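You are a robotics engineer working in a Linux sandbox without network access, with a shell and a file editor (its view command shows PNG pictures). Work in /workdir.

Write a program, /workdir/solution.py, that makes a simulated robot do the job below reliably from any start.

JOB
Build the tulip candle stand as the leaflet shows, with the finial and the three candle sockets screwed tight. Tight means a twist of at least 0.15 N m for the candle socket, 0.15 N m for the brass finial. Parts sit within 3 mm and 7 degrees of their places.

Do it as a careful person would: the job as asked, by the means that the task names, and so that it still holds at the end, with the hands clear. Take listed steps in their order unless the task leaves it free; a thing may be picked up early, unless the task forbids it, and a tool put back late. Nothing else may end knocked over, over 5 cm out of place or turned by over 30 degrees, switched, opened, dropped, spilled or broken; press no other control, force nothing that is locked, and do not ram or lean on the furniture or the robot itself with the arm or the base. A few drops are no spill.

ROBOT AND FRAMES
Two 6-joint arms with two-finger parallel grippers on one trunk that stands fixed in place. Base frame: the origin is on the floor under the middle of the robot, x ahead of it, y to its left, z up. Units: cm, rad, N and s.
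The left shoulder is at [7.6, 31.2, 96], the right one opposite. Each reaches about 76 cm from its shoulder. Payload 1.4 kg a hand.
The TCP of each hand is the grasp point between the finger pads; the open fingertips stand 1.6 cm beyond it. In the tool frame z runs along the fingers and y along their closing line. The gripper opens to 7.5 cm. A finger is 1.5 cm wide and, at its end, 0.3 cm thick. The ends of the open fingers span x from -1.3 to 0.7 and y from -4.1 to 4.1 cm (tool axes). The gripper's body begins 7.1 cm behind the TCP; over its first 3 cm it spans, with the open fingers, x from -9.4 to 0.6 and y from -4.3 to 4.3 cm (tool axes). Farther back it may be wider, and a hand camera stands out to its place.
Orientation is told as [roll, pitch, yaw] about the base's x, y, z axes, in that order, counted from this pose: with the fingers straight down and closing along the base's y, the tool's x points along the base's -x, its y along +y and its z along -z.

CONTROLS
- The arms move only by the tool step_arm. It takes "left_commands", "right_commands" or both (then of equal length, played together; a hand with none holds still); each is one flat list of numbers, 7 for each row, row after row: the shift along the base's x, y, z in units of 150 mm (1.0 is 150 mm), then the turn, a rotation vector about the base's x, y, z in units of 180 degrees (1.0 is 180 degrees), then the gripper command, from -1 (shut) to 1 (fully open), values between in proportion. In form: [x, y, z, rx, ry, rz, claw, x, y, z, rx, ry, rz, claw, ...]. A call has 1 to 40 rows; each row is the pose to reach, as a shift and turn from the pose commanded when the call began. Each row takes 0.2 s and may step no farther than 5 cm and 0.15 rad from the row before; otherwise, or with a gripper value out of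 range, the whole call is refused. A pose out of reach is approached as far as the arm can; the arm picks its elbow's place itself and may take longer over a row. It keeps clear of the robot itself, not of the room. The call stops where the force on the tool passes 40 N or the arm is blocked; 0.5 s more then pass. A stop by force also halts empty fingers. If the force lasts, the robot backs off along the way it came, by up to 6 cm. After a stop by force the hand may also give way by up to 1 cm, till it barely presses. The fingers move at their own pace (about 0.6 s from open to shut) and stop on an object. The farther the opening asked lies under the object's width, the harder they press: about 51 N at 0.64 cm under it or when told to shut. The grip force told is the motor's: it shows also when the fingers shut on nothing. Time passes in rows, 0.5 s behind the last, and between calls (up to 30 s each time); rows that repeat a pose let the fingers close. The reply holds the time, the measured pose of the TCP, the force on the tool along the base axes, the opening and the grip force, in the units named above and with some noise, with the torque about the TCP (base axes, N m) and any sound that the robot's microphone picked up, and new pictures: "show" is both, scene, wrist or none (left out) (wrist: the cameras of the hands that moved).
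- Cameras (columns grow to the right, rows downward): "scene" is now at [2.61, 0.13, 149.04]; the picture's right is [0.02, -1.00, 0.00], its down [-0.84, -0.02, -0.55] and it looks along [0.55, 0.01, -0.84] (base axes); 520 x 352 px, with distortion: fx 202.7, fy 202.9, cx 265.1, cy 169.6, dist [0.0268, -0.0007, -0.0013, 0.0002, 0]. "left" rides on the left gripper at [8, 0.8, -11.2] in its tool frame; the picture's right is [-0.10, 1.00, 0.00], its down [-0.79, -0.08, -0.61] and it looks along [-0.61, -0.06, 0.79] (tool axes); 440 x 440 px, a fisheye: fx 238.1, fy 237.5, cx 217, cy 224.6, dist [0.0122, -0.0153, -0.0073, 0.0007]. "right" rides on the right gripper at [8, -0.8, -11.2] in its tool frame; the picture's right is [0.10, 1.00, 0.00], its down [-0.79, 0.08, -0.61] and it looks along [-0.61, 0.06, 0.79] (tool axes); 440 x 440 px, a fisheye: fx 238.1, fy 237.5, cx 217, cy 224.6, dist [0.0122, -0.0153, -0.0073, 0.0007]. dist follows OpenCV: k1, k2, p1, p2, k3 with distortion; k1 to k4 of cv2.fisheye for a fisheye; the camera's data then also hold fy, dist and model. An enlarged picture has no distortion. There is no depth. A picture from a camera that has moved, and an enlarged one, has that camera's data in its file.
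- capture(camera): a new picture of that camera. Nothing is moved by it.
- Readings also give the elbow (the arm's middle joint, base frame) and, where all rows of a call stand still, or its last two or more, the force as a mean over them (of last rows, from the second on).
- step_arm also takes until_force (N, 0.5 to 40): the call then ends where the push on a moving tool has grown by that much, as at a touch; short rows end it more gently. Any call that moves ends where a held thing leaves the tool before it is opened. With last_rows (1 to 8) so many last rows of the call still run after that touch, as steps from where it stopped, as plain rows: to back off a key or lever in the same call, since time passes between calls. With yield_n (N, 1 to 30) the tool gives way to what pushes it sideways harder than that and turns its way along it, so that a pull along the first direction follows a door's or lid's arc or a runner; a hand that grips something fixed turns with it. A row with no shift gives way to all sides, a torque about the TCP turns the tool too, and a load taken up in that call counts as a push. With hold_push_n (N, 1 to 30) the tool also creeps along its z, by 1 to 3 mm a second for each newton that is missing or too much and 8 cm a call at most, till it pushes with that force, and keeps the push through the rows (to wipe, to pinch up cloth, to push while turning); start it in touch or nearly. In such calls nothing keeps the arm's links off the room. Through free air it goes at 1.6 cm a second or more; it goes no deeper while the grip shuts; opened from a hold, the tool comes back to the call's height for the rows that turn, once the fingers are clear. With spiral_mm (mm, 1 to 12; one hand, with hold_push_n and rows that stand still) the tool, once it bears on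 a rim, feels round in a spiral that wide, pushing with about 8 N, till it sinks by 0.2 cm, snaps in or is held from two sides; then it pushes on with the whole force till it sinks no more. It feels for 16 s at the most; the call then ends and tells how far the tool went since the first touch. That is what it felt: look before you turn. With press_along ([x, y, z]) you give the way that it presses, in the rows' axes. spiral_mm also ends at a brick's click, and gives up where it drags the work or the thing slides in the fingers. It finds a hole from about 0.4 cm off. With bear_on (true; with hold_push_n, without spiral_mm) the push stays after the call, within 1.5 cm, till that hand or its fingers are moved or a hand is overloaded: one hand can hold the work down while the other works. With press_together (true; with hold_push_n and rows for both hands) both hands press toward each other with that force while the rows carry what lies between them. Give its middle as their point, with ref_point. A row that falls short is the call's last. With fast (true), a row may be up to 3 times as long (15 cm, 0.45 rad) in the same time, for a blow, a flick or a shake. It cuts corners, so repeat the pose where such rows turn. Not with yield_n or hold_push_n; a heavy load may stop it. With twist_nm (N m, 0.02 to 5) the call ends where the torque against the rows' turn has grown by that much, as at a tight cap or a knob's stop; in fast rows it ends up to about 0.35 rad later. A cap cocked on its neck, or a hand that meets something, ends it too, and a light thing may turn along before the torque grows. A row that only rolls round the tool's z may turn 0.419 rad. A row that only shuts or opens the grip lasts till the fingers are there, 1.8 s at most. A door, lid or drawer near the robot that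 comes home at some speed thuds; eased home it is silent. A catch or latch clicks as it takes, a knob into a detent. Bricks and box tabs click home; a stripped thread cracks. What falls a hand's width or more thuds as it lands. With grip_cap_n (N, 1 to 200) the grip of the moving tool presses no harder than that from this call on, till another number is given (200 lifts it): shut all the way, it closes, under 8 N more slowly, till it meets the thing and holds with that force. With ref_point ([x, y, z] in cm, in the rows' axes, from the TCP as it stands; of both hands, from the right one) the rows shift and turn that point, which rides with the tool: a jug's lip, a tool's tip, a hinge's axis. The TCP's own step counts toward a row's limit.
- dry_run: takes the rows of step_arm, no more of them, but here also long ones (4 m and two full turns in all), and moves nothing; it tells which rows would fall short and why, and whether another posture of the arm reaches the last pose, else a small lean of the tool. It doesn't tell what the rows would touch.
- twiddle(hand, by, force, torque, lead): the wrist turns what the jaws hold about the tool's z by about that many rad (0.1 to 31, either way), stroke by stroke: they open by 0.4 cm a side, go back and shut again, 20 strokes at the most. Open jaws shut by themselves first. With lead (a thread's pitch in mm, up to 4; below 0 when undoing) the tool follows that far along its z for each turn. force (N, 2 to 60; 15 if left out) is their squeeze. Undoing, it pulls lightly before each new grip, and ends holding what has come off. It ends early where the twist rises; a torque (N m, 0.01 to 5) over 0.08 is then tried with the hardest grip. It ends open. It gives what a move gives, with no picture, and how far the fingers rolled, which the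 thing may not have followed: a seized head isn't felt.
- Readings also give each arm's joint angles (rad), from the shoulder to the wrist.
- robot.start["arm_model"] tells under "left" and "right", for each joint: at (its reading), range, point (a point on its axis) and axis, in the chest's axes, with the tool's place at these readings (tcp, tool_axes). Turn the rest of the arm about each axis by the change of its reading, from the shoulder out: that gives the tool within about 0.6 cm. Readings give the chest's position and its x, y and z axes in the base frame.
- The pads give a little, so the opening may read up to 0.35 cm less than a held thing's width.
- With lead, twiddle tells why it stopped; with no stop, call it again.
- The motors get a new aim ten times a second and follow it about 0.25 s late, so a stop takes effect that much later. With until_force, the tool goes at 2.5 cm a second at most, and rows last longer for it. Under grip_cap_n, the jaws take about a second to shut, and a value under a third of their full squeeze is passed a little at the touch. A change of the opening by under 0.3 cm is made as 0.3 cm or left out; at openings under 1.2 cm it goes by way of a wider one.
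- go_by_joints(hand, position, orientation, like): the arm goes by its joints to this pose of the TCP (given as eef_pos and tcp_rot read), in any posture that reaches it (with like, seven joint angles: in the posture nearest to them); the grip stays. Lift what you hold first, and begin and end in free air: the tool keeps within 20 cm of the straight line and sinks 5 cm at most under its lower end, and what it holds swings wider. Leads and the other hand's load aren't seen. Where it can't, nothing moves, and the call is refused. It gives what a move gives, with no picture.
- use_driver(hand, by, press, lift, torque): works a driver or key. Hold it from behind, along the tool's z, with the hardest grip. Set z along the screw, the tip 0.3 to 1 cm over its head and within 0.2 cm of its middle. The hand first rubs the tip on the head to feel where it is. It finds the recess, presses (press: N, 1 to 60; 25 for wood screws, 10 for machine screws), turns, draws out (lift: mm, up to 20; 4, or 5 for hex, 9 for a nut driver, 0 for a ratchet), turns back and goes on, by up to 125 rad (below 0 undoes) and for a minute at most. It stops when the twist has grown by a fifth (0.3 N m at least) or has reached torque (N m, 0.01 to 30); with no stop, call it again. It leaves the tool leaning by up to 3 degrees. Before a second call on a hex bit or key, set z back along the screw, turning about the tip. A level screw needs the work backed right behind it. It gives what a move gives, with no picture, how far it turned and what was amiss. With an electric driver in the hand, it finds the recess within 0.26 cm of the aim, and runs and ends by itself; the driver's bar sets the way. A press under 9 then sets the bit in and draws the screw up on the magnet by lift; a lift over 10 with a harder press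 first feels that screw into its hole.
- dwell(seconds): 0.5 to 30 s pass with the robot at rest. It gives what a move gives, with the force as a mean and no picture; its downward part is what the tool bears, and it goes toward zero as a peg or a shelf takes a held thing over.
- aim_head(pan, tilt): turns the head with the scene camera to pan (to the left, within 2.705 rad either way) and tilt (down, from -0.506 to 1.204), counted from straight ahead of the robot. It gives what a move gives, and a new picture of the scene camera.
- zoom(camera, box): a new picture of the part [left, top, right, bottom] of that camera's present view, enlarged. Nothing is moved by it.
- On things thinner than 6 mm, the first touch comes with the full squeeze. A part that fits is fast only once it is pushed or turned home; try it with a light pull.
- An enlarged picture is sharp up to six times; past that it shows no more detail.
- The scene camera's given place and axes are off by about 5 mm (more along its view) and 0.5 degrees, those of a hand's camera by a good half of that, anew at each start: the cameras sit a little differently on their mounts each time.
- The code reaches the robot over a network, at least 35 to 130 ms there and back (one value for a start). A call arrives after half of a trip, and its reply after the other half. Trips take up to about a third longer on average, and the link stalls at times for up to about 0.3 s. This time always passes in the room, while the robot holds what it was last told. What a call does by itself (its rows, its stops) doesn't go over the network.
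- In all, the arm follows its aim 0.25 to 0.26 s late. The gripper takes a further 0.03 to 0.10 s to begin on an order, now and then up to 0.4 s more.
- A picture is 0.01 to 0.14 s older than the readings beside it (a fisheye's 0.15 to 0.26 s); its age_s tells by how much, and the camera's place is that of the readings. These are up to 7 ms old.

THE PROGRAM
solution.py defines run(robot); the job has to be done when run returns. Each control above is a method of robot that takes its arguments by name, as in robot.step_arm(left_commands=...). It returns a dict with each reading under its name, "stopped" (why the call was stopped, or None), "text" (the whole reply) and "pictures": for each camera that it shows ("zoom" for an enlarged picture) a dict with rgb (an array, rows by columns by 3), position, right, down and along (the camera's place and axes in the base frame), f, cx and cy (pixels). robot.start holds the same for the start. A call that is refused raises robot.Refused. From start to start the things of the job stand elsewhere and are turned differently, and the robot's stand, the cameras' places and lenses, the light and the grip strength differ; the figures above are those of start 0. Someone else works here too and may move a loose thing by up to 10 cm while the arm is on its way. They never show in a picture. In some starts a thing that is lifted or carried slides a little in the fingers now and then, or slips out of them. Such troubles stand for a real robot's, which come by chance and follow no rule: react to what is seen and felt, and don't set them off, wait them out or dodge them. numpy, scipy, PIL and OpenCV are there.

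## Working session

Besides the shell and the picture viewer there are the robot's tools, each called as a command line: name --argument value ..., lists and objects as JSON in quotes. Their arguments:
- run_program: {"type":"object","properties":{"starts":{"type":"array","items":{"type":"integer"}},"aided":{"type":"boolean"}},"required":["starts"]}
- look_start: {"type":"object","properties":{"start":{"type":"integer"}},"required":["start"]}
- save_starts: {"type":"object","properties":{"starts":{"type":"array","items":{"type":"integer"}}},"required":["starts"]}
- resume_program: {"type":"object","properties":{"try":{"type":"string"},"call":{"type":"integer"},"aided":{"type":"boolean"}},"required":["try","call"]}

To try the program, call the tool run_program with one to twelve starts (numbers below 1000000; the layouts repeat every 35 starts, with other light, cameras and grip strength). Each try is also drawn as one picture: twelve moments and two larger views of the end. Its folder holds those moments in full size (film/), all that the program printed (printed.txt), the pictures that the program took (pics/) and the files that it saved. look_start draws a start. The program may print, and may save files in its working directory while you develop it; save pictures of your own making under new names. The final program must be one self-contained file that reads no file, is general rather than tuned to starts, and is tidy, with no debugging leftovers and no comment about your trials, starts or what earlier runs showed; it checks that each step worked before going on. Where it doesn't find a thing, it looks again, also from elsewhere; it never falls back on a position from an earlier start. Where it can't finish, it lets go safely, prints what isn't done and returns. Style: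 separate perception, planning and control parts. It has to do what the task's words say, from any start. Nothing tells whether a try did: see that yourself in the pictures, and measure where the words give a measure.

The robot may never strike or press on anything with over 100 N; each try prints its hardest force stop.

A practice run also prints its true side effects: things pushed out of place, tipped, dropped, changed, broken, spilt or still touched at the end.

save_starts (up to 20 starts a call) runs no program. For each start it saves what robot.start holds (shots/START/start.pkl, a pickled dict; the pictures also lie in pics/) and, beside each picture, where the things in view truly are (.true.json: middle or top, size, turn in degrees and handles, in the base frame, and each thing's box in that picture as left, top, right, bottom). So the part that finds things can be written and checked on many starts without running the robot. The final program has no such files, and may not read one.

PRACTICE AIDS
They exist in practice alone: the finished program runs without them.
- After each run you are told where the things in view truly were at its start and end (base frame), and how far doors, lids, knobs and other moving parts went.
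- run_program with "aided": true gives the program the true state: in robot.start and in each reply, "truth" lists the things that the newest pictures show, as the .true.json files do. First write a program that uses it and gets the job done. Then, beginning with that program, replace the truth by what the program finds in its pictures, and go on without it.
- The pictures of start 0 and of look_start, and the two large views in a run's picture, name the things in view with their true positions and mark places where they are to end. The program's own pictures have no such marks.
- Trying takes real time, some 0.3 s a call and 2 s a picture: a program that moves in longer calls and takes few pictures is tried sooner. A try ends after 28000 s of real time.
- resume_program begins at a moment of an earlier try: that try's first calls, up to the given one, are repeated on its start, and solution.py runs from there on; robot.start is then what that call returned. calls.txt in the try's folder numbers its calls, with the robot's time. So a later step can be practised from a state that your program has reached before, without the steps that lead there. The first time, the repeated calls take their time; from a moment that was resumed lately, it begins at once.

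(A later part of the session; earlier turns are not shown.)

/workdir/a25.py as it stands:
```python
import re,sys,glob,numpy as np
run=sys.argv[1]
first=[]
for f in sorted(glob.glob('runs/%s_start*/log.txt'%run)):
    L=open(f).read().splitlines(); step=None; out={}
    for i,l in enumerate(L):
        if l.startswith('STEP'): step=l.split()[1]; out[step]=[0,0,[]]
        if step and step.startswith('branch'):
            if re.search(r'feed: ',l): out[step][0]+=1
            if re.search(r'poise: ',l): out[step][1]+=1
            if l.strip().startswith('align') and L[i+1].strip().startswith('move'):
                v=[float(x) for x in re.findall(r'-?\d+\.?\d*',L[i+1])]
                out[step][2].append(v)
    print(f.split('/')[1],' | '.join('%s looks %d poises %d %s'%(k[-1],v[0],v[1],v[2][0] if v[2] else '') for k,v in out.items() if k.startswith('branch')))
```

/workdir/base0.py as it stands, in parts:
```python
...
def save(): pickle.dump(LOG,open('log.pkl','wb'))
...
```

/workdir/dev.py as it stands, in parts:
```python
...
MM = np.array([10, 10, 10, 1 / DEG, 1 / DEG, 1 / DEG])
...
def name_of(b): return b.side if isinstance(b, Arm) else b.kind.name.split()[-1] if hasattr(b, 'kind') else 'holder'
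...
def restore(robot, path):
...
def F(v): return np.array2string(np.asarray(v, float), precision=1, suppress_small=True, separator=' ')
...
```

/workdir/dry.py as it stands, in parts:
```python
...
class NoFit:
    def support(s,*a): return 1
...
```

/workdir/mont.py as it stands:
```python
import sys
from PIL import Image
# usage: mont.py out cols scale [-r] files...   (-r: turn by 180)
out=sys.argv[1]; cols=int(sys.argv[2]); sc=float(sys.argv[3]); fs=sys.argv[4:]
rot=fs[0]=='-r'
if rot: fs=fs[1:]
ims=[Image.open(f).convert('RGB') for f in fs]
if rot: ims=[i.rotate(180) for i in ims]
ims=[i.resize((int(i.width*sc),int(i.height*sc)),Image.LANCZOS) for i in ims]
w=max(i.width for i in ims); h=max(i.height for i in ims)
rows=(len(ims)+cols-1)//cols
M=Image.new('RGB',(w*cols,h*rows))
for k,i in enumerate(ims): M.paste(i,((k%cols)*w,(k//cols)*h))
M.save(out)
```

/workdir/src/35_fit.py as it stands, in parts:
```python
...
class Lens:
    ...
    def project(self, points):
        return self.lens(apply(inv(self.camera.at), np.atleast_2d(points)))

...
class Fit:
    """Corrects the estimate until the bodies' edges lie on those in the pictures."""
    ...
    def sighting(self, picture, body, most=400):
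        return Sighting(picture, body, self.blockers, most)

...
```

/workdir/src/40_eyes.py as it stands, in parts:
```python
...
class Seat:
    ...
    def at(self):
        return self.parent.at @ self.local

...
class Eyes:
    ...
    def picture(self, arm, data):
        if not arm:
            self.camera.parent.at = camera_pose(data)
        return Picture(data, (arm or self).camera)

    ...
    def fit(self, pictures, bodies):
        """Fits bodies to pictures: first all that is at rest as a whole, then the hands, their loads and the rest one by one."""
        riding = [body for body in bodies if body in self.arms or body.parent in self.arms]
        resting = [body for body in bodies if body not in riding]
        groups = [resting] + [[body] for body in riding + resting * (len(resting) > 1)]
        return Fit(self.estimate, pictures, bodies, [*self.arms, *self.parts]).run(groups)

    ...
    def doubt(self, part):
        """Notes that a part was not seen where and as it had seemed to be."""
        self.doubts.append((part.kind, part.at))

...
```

View /workdir/v/m.png

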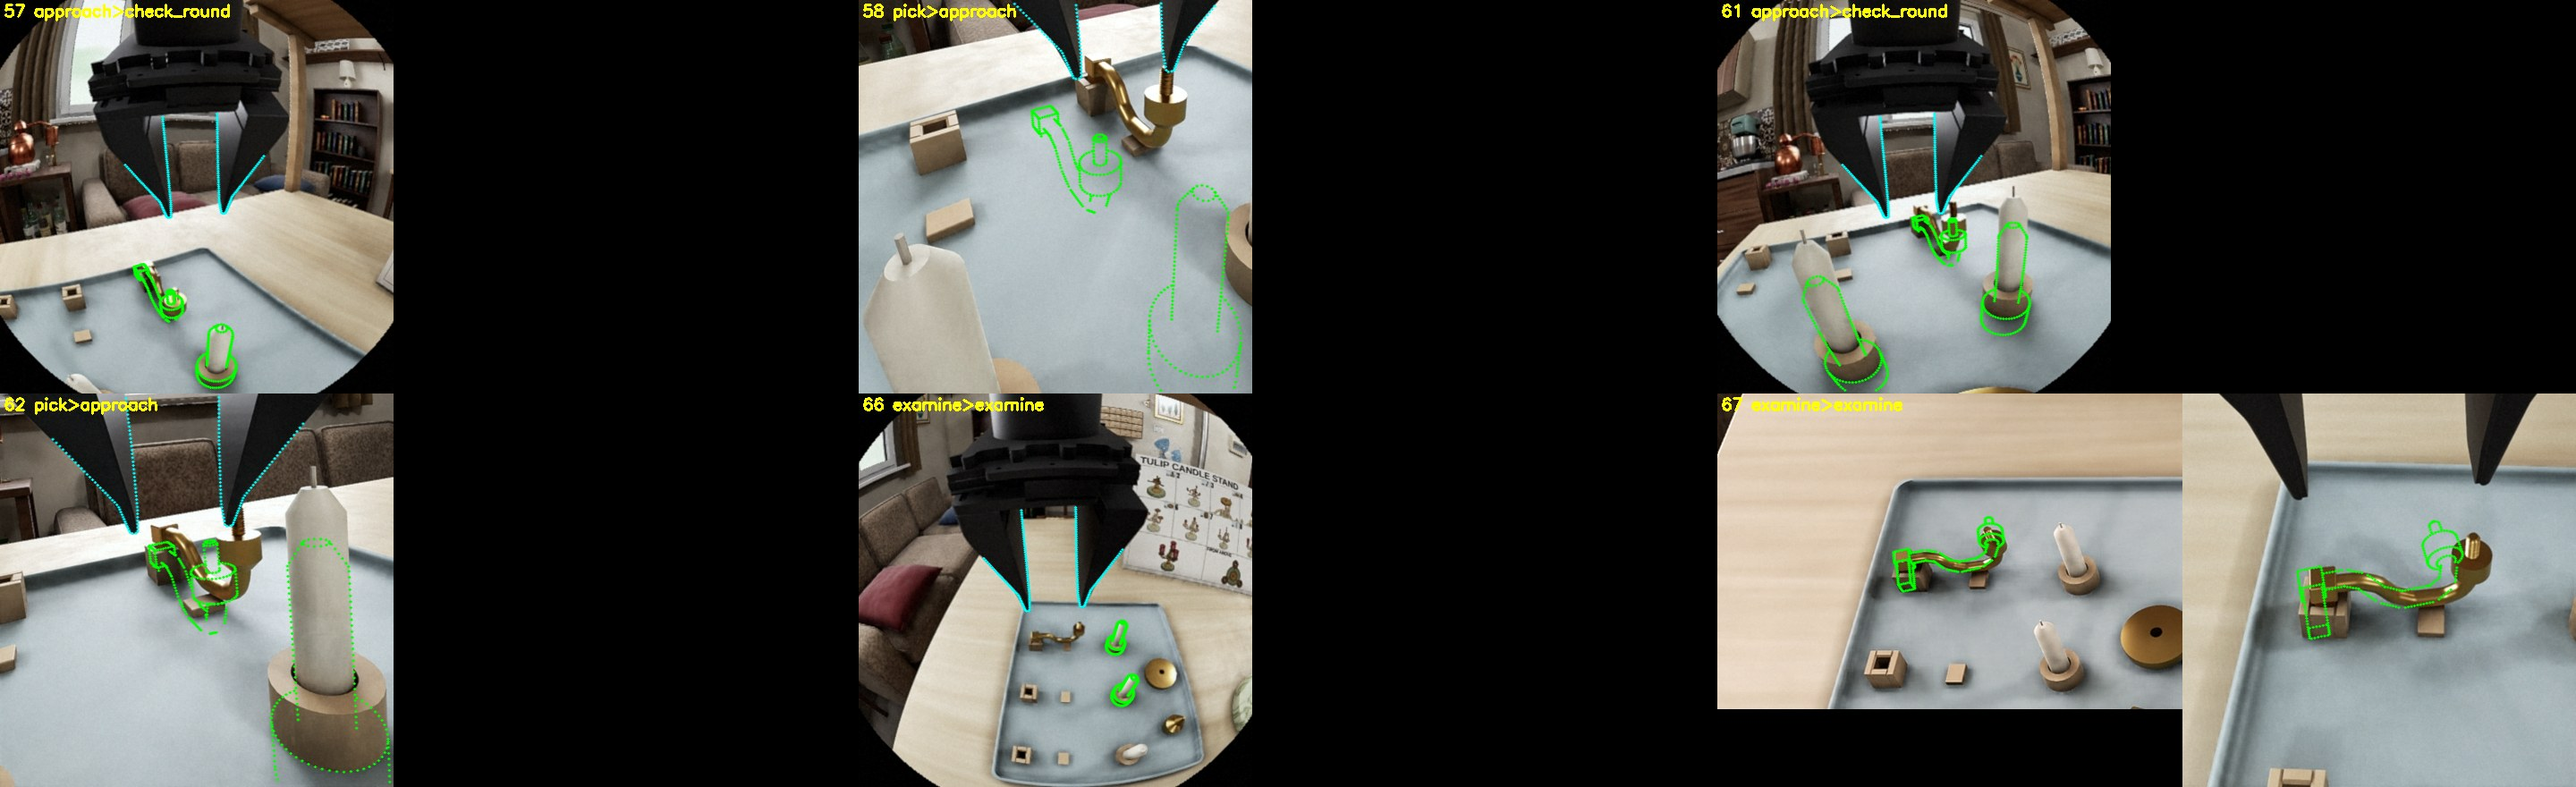

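```bash
cd /workdir; cat > h_prior.py <<'E'
_ov=overlay
def overlay(fit,pic,scale=1.0):
    now=fit.estimate.save(); fit.estimate.restore(fit.prior); im=np.ascontiguousarray(pic.rgb.copy())
    for b in fit.bodies:
        s=fit.sighting(pic,b,300)
        if len(s): print('     prior',name_of(b),len(s),'doubt %.1f'%s.doubt(),'sup %.2f'%s.support(), F(b.doubt(pic.camera)*MM))
        for u in s.pixels: cv2.circle(im,tuple(int(round(16*x)) for x in u),10,(255,0,0),-1,cv2.LINE_AA,4)
    fit.estimate.restore(now); rgb=pic.rgb; pic.rgb=im; out=_ov(fit,pic,2.0); pic.rgb=rgb
    for a in job.arms: print('     offsets',a.side,F(a.offsets*1000),'sd',F(np.sqrt(np.diag(fit.estimate.cov)[a.block])*1000),'prior',F(fit.prior[0][a.block]*1000),'sd',F(np.sqrt(np.diag(fit.prior[1])[a.block])*1000))
    return out
_slide=Fit.slide
def slide(fit,picture,bodies,reach,*a):
    b4=[picture.project(b.at[:3,3])[0] for b in bodies]; o=_slide(fit,picture,bodies,reach,*a)
    print('     slide',[name_of(b) for b in bodies],'reach %.0f'%reach,a,[F(picture.project(b.at[:3,3])[0]-p) for b,p in zip(bodies,b4)]); return o
Fit.slide=slide
E
python replay.py 024_start113 branch3 5 h_prior.py | cut -c1-200; python mont.py v/m.png 2 0.8 v/rp/f057.jpg v/rp/f058.jpg; python a25.py 024
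```

```text
== checkpoint branch3 at call 162
STEP branch3 clock 0 [45.1  0.6 84.4]
    choose_fetch left at [62.7 36.8 74.5] tilt 35 az 59
     slide ['branch', 'candle', 'candle'] reach 75 ((0, -0.03, 0.03), (1, 0.955, 1.045)) ['[ 45.3 -35.9]', '[ 54.7 -45.6]', '[ 52.5 -26.5]']
  #57 approach>check_round: left 0.63/170 d0.0; branch 0.29/245 d56.7; candle 0.48/180 d50.7
024_start107 1 looks 3 poises 1 [-0.6, -0.2, 11.6] | 2 looks 5 poises 2 [0.2, 0.7, 17.5] | 3 looks 3 poises 1 [0.2, -0.6, 16.1]
024_start108 1 looks 3 poises 1 [-0.4, -1.1, 14.4] | 2 looks 3 poises 1 [0.2, -0.2, 15.5] | 3 looks 3 poises 1 [0.3, 0.4, 13.7]
024_start111 1 looks 4 poises 1 [0.2, -0.3, 16.1] | 2 looks 3 poises 1 [0.6, -0.0, 14.0] | 3 looks 3 poises 1 [-0.2, -0.5, 14.8]
024_start112 1 looks 4 poises 1 [-0.5, -0.4, 14.7] | 2 looks 4 poises 1 [0.2, 0.4, 15.4] | 3 looks 4 poises 1 [0.3, -0.1, 15.7]
024_start113 1 looks 5 poises 3 [1.0, -0.6, 18.5] | 2 looks 4 poises 2 [-0.4, -0.7, 18.4] | 3 looks 0 poises 0 
024_start114 1 looks 4 poises 1 [0.2, -0.7, 15.3] | 2 looks 3 poises 1 [0.9, -0.1, 14.8] | 3 looks 4 poises 1 [-0.4, -0.7, 18.1]
024_start115 1 looks 3 poises 1 [-0.1, -0.7, 13.0] | 2 looks 5 poises 2 [0.5, 1.6, 18.4] | 3 looks 4 poises 1 [0.3, 0.1, 15.9]
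024_start117 1 looks 3 poises 1 [-0.6, -0.2, 12.3] | 2 looks 4 poises 1 [0.3, -0.3, 16.2] | 3 looks 4 poises 2 [0.1, 0.1, 16.1]
024_start118 1 looks 3 poises 1 [-0.6, 0.0, 14.9] | 2 looks 4 poises 1 [0.3, 0.0, 15.3] | 3 looks 4 poises 1 [0.7, -0.6, 16.4]
024_start120 1 looks 4 poises 2 [0.1, -0.2, 17.2] | 2 looks 3 poises 1 [0.3, 0.2, 15.4] | 3 looks 3 poises 1 [0.3, -0.6, 14.1]
024_start121 1 looks 3 poises 1 [-0.1, 0.0, 13.8] | 2 looks 8 poises 5 [1.0, 0.7, 17.9] | 3 looks 5 poises 1 [0.5, -0.1, 15.3]
024_start122 1 looks 5 poises 2 [-0.5, -0.7, 17.3] | 2 looks 5 poises 2 [1.0, 0.4, 17.5] | 3 looks 5 poises 2 [0.5, -0.3, 17.2]Traceback (most recent call last):
  File "/workdir/replay.py", line 29, in <module>
    try: job.build()
         ~~~~~~~~~^^
  File "src", line 2673, in build
  File "src", line 2667, in assemble
  File "src", line 2841, in insist
  File "src", line 2520, in insist
  File "src", line 2641, in mount
  File "src", line 2627, in fetch
  File "src", line 2230, in pick
  File "src", line 2197, in approach
  File "src", line 1373, in check_round
  File "src", line 2759, in <lambda>
  File "src", line 2753, in report
  File "src", line 2867, in overlay
AttributeError: 'Arm' object has no attribute 'doubt'
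Traceback (most recent call last):
  File "/workdir/mont.py", line 7, in <module>
    ims=[Image.open(f).convert('RGB') for f in fs]
         ~~~~~~~~~~^^^
FileNotFoundError: [Errno 2] No such file or directory: 'v/rp/f057.jpg'
```

View /workdir/v/m.png

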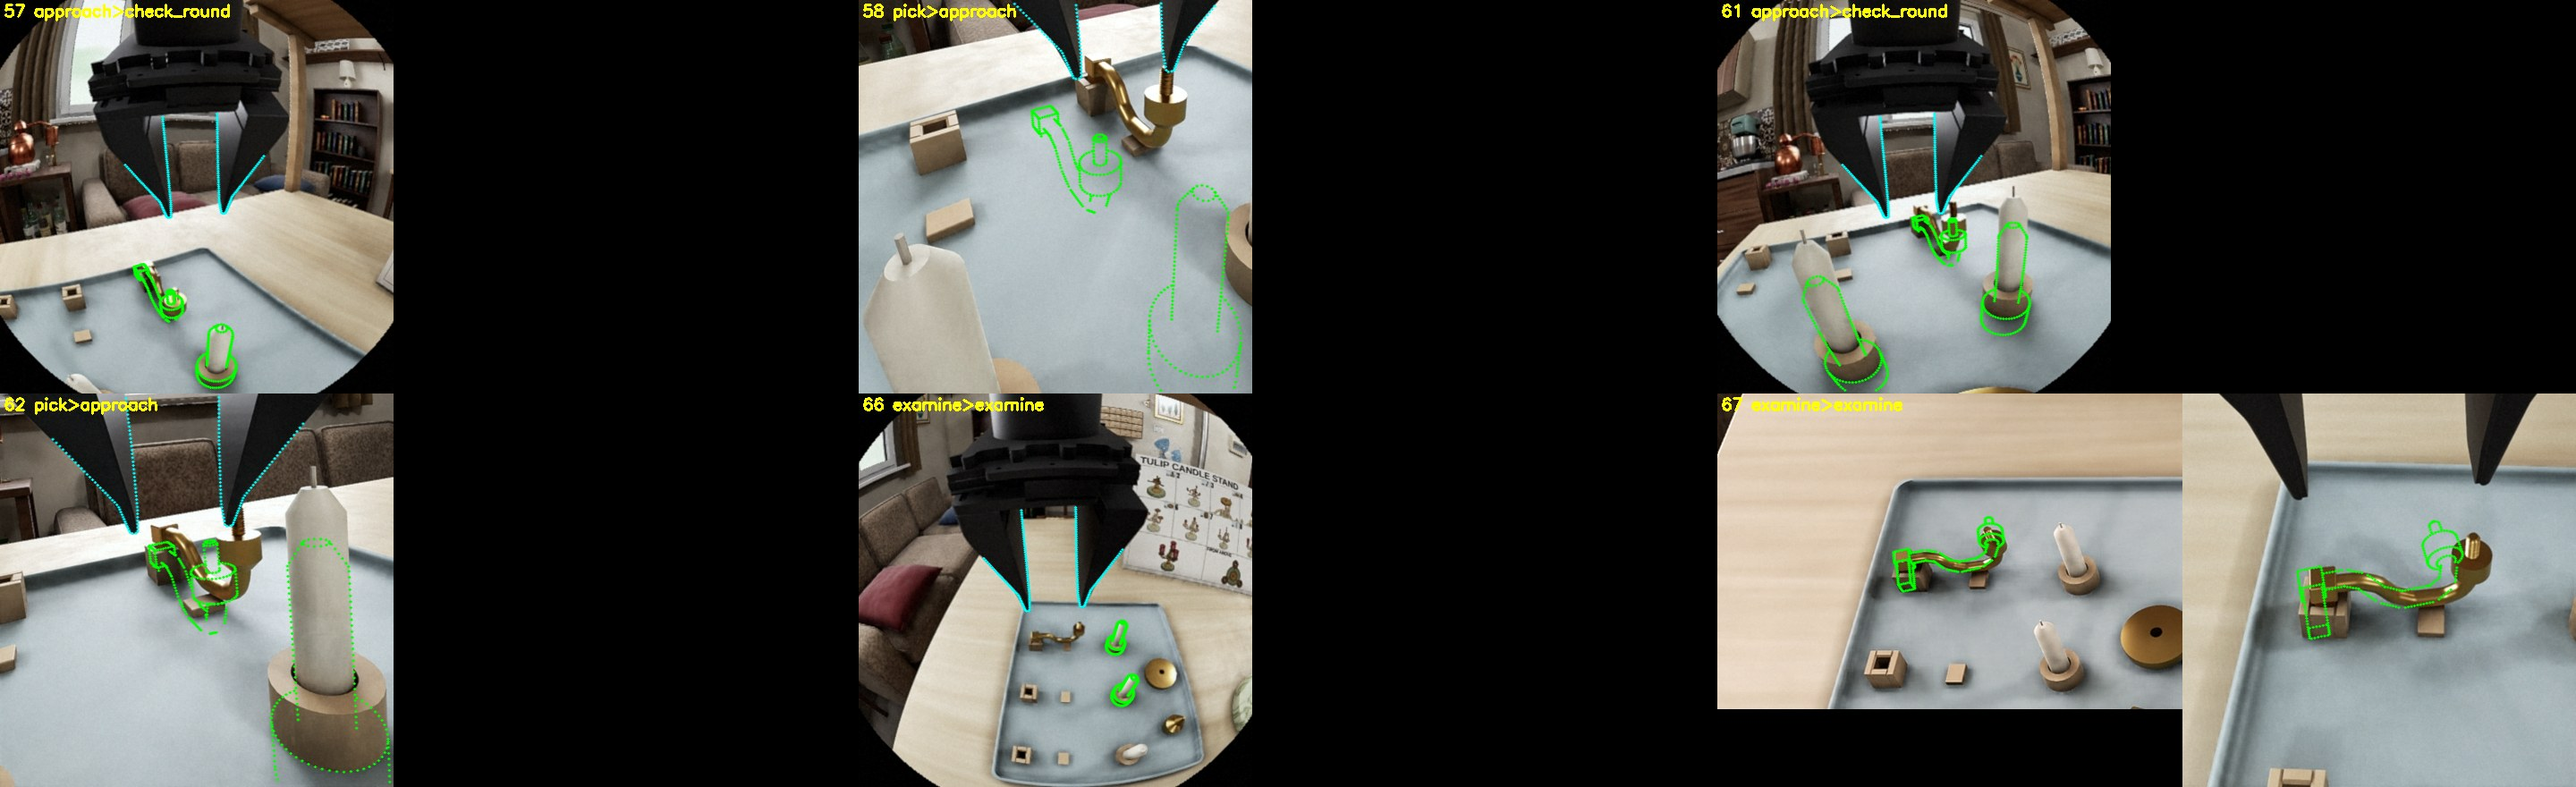

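```bash
cd /workdir && ls && wc -l src/*
```

```text
__pycache__
a1.py
a10.py
a11.py
a12.py
a13.py
a14.py
a15.py
a16.py
a17.py
a18.py
a19.py
a2.py
a20.py
a21.py
a22.py
a23.py
a24.py
a25.py
a26.py
a27.py
a28.py
a29.py
a3.py
a30.py
a4.py
a5.py
a6.py
a7.py
a8.py
a9.py
base0.py
c1.py
c2.py
calib.pkl
cams.pkl
cams2.pkl
cams3.pkl
dev.py
dry.py
e1.py
e2.py
e3.py
e4.py
e5.py
ed.py
failed.patch
fr.py
h_prior.py
h_rim.py
kin.py
lg.sh
lib.py
lint.py
m1.py
m2.py
m3.py
mk.sh
models.py
mont.py
off.py
old
par.json
pics
refit.py
replay.py
runs
shapefit.py
shots
solution.py
src
start0
t1.py
t2.py
t3.py
t4.py
t5.py
t6.py
t7.py
t8.py
t9.py
v
view.py
x1.py
x10.py
x11.py
x2.py
x3.py
x4.py
x5.py
x6.py
x7.py
x8.py
x9.py
xjob.py
   166 src/10_geom.py
   149 src/20_shape.py
   154 src/25_parts.py
   108 src/30_estimate.py
   366 src/35_fit.py
   120 src/37_find.py
   323 src/40_eyes.py
   425 src/50_plan.py
   314 src/60_arm.py
   369 src/70_skills.py
   210 src/80_job.py
  2704 total
Pick: correct laterally at hover first, then go straight down, check force; fit neighbours too (013_start2 hit the cup by a diagonal move). off.py = offline harness (boot(), load()).
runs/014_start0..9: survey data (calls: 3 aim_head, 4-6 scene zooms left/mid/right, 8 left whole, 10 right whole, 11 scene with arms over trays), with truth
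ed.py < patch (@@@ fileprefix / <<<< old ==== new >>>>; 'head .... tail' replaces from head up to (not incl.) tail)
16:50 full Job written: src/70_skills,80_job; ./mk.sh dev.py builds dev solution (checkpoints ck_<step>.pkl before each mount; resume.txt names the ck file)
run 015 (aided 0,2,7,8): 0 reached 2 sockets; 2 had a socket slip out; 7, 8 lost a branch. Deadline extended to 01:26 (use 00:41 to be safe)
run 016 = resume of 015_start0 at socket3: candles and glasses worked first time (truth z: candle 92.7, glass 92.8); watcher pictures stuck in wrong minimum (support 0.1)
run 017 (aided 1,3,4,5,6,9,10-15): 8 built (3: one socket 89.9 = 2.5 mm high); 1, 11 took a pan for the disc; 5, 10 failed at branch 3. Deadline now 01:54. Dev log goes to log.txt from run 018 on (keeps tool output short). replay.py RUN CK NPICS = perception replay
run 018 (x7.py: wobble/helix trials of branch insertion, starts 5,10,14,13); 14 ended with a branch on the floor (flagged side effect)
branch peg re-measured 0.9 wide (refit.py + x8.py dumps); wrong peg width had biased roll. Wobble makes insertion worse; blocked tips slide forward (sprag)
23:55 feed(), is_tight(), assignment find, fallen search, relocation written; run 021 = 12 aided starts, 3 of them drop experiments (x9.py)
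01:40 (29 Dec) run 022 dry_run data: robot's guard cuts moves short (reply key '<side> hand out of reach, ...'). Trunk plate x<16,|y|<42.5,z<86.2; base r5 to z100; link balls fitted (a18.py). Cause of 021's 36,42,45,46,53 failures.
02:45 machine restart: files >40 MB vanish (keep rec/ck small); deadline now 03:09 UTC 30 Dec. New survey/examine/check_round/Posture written
06:15 fixes after run 023 (analytic trays, find_stand, tighten, swept ease, elbow 2.82); run 024 = dev batch
run 024: 10/12; 112 near pan no grasp; 113 branch3 not re-found; 121 force stop socket3; tow blocked 111,115
```

```bash
cd /workdir && cat src/80_job*
```

```text
# =====================================================================================
# The job
# =====================================================================================

class Job:
    """Goes through the leaflet, and starts a step over where it did not work."""

    ATTEMPTS = 8

    def __init__(self, robot):
        estimate, link = Estimate(), Link(robot)
        self.arms = [Arm(link, side, estimate) for side in ('left', 'right')]
        self.eyes = Eyes(link, estimate, self.arms)
        self.plan = Planner(self.eyes, self.arms)
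        self.hands = Hands(self.eyes, self.plan)
        self.seats = {}

    def insist(self, step, *arguments):
        """Does a step; after trouble it takes the hands away, looks at everything again and starts the step over."""
        for attempt in range(self.ATTEMPTS):
            try:
                if attempt:
                    self.recover(keep_hold=attempt % 2 == 1)
                return step(*arguments)
            except Trouble as trouble:
                print('Trouble:', trouble)
                self.plan.setbacks += [arm.at for arm in self.arms]
        raise Trouble('no attempt worked')

    def free_hands(self, keep_hold=False):
        """Takes both hands clear of the work."""
        for arm in self.arms:
            part = arm.held
            if part and not arm.grips(part.kind):
                arm.grip(0)
            if part and arm.width < 0.25:
                arm.held = None
                self.eyes.lose(part)
            if not arm.held and arm.opening == 0:
                arm.grip(arm.width + 1.6)
            if self.hands.is_out(arm):
                with suppress(Stop):
                    arm.bear(arm.bearing_force)
                    self.hands.withdraw(arm, float(np.clip(self.plan.summit() + 3 - arm.at[2, 3], 0, 7)) + 1)
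        self.rest_hands(keep_hold)

    def rest_hands(self, keep_hold=False):
        """Takes the hands to their rest: first the idle one, unless the other is in its way."""
        idle, busy = sorted(self.arms, key=lambda arm: (bool(arm.held), -np.linalg.norm((arm.at - self.eyes.foot.at)[:2, 3])))
        with suppress(NoWay):
            self.hands.rest(idle)
        for arm in (busy, idle):
            if arm.held and not (keep_hold and arm.grips(arm.held.kind)):
                self.hands.put_down(arm)
            self.hands.rest(arm)

    def recover(self, keep_hold=False):
        if self.eyes.layout:
            self.free_hands(keep_hold)
            for arm in self.arms:
                arm.loosen(0.3)
            self.eyes.survey()
            self.examine()

    def examine(self):
        for part in self.eyes.loose:
            if part.rivals:
                self.hands.examine(part)

    def need(self, kind):
        """The parts of a kind that stand ready; if none is known, it looks for them with the hands' cameras too."""
        eyes = self.eyes
        ready = lambda: [part for part in eyes.parts if part.kind is kind and not part.seat]
        middle, *trays = eyes.layout.places
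        for arm, place in zip(self.arms * 2, (*trays, middle, middle)):
            if not ready():
                self.hands.go(arm, self.plan.viewpoint(arm, np.r_[place, 0]), FULL_OPENING)
                eyes.search_with(arm)
                self.hands.rest(arm)
                self.examine()
        if not ready():
            raise Trouble('no %s is to be seen' % kind)
        return ready()

    def look_round(self):
        for arm in self.arms:
            arm.park_at(self.plan.rest_pose(arm))
        for pan, tilt in ((0.0, 1.0), (0.0, 0.85), (0.25, 1.1), (-0.25, 1.1)):
            self.eyes.turn_head(pan, tilt)
            if self.eyes.map_trays():
                self.eyes.survey()
                return self.need(FOOT)
        raise Trouble('the trays are not to be seen')

    def calibrate(self, arm, tray):
        self.need(FOOT)
        self.hands.calibrate(arm, tray)
        self.hands.rest(arm)
        self.eyes.map_trays()
        self.examine()

    def place_foot(self):
        """Brings the foot to where both arms will reach all its branches."""
        self.need(FOOT)
        for _ in range(2):
            tow = self.plan.choose_tow()
            if tow is None:
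                return
            if any(arm.held for arm in self.arms):
                self.rest_hands()
            self.hands.rest(self.plan.other(tow[0]))
            self.hands.tow(*tow)

    def fetch(self, seat):
        """Takes up a part for a seat and tells with which arm.

        One that lies awkwardly is first laid down in a better way; where it is hemmed in, a neighbour is moved.
        """
        self.rest_hands()
        self.eyes.remember()
        parts = [seat.part] if seat.part else self.need(seat.kind)
        choice = self.plan.choose_fetch(parts, seat)
        neighbours = [other for other in self.eyes.near(parts[0].middle, parts[0].kind.size + 2) if other in self.eyes.loose]
        if choice is None and (move := self.plan.choose_fetch(parts) or self.plan.choose_fetch(neighbours)):
            self.hands.pick(*move)
            self.hands.put_down(move[0], seat if move[1] in parts else None)
            self.recover()
            choice = self.plan.choose_fetch(self.need(seat.kind), seat)
        if choice is None:
            raise Trouble('no arm can take a %s to its place' % seat.kind)
        self.hands.pick(*choice)
        return choice[0]

    def mount(self, seat):
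        """Puts a part on a seat, screws it tight if it is of that kind, and checks it."""
        hands, plan, kind = self.hands, self.plan, seat.kind
        if len(self.eyes.stand) < 2:
            self.place_foot()
        if seat.part and kind.screws:
            arm = max(self.arms, key=lambda arm: plan.choose_stroke(arm, seat)[0])
            _, tilt, first, angle = plan.choose_stroke(arm, seat)
            hands.watchers = [arm]
            hands.approach(arm, seat.part, lambda: grasp(kind, seat.part.at, first - angle / 2, max(tilt, 20 * DEG)))
        else:
            arm = next((arm for arm in self.arms if arm.held and arm.held.kind is kind), None) or self.fetch(seat)
            azimuth = plan.choose_azimuth(arm, seat)
            hands.line_up(arm, seat, azimuth)
            (hands.feed if kind is BRANCH else hands.lower)(arm, seat, azimuth)
            if kind.screws:
                hands.start_thread(arm, seat)
            hands.let_go(arm, seat)
        if kind.screws:
            hands.screw(arm, seat)
        hands.withdraw(arm, kind.lift)
        hands.check_seated(seat)
        seat.done = True

    def prepare(self):
        self.insist(self.look_round)
        for arm, tray in zip(self.arms, self.eyes.layout.trays):
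            self.insist(self.calibrate, arm, tray)
        self.insist(self.place_foot)

    def assemble(self):
        """Fills all empty seats in the leaflet's order."""
        for kind, carrier, places, entry in LEAFLET:
            if kind not in self.seats:
                self.seats[kind] = [Seat(kind, part, place, entry)
                                    for part in self.eyes.stand if part.kind is carrier for place in places]
            while seats := [seat for seat in self.seats[kind] if not seat.done]:
                self.insist(self.mount, self.plan.choose_seat(seats))

    def build(self):
        """Builds the stand, looks it over with the hands clear, and mends what is amiss."""
        self.prepare()
        for _ in range(2):
            self.assemble()
            self.insist(self.free_hands)
            missing = self.eyes.missing()
            if not missing:
                return
            for part in missing:
                self.eyes.lose(part)
            self.recover()

    def finish(self):
        """Takes the hands clear, and tells what is left undone."""
        for attempt in range(4):
            try:
                for arm in self.arms:
                    if arm.held and attempt > 1:
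                        self.hands.release(arm)
                self.free_hands()
                break
            except Trouble as trouble:
                print('Trouble:', trouble)
        undone = [(kind.count - sum(seat.done for seat in self.seats.get(kind, [])), kind) for kind, *_ in LEAFLET]
        undone = ['%d x %s' % entry for entry in undone if entry[0]]
        print('Not done: ' + ', '.join(undone) if undone else 'The candle stand is built.')


def run(robot):
    job = Job(robot)
    try:
        job.build()
    except Trouble as trouble:
        print('Giving up:', trouble)
    job.finish()
```

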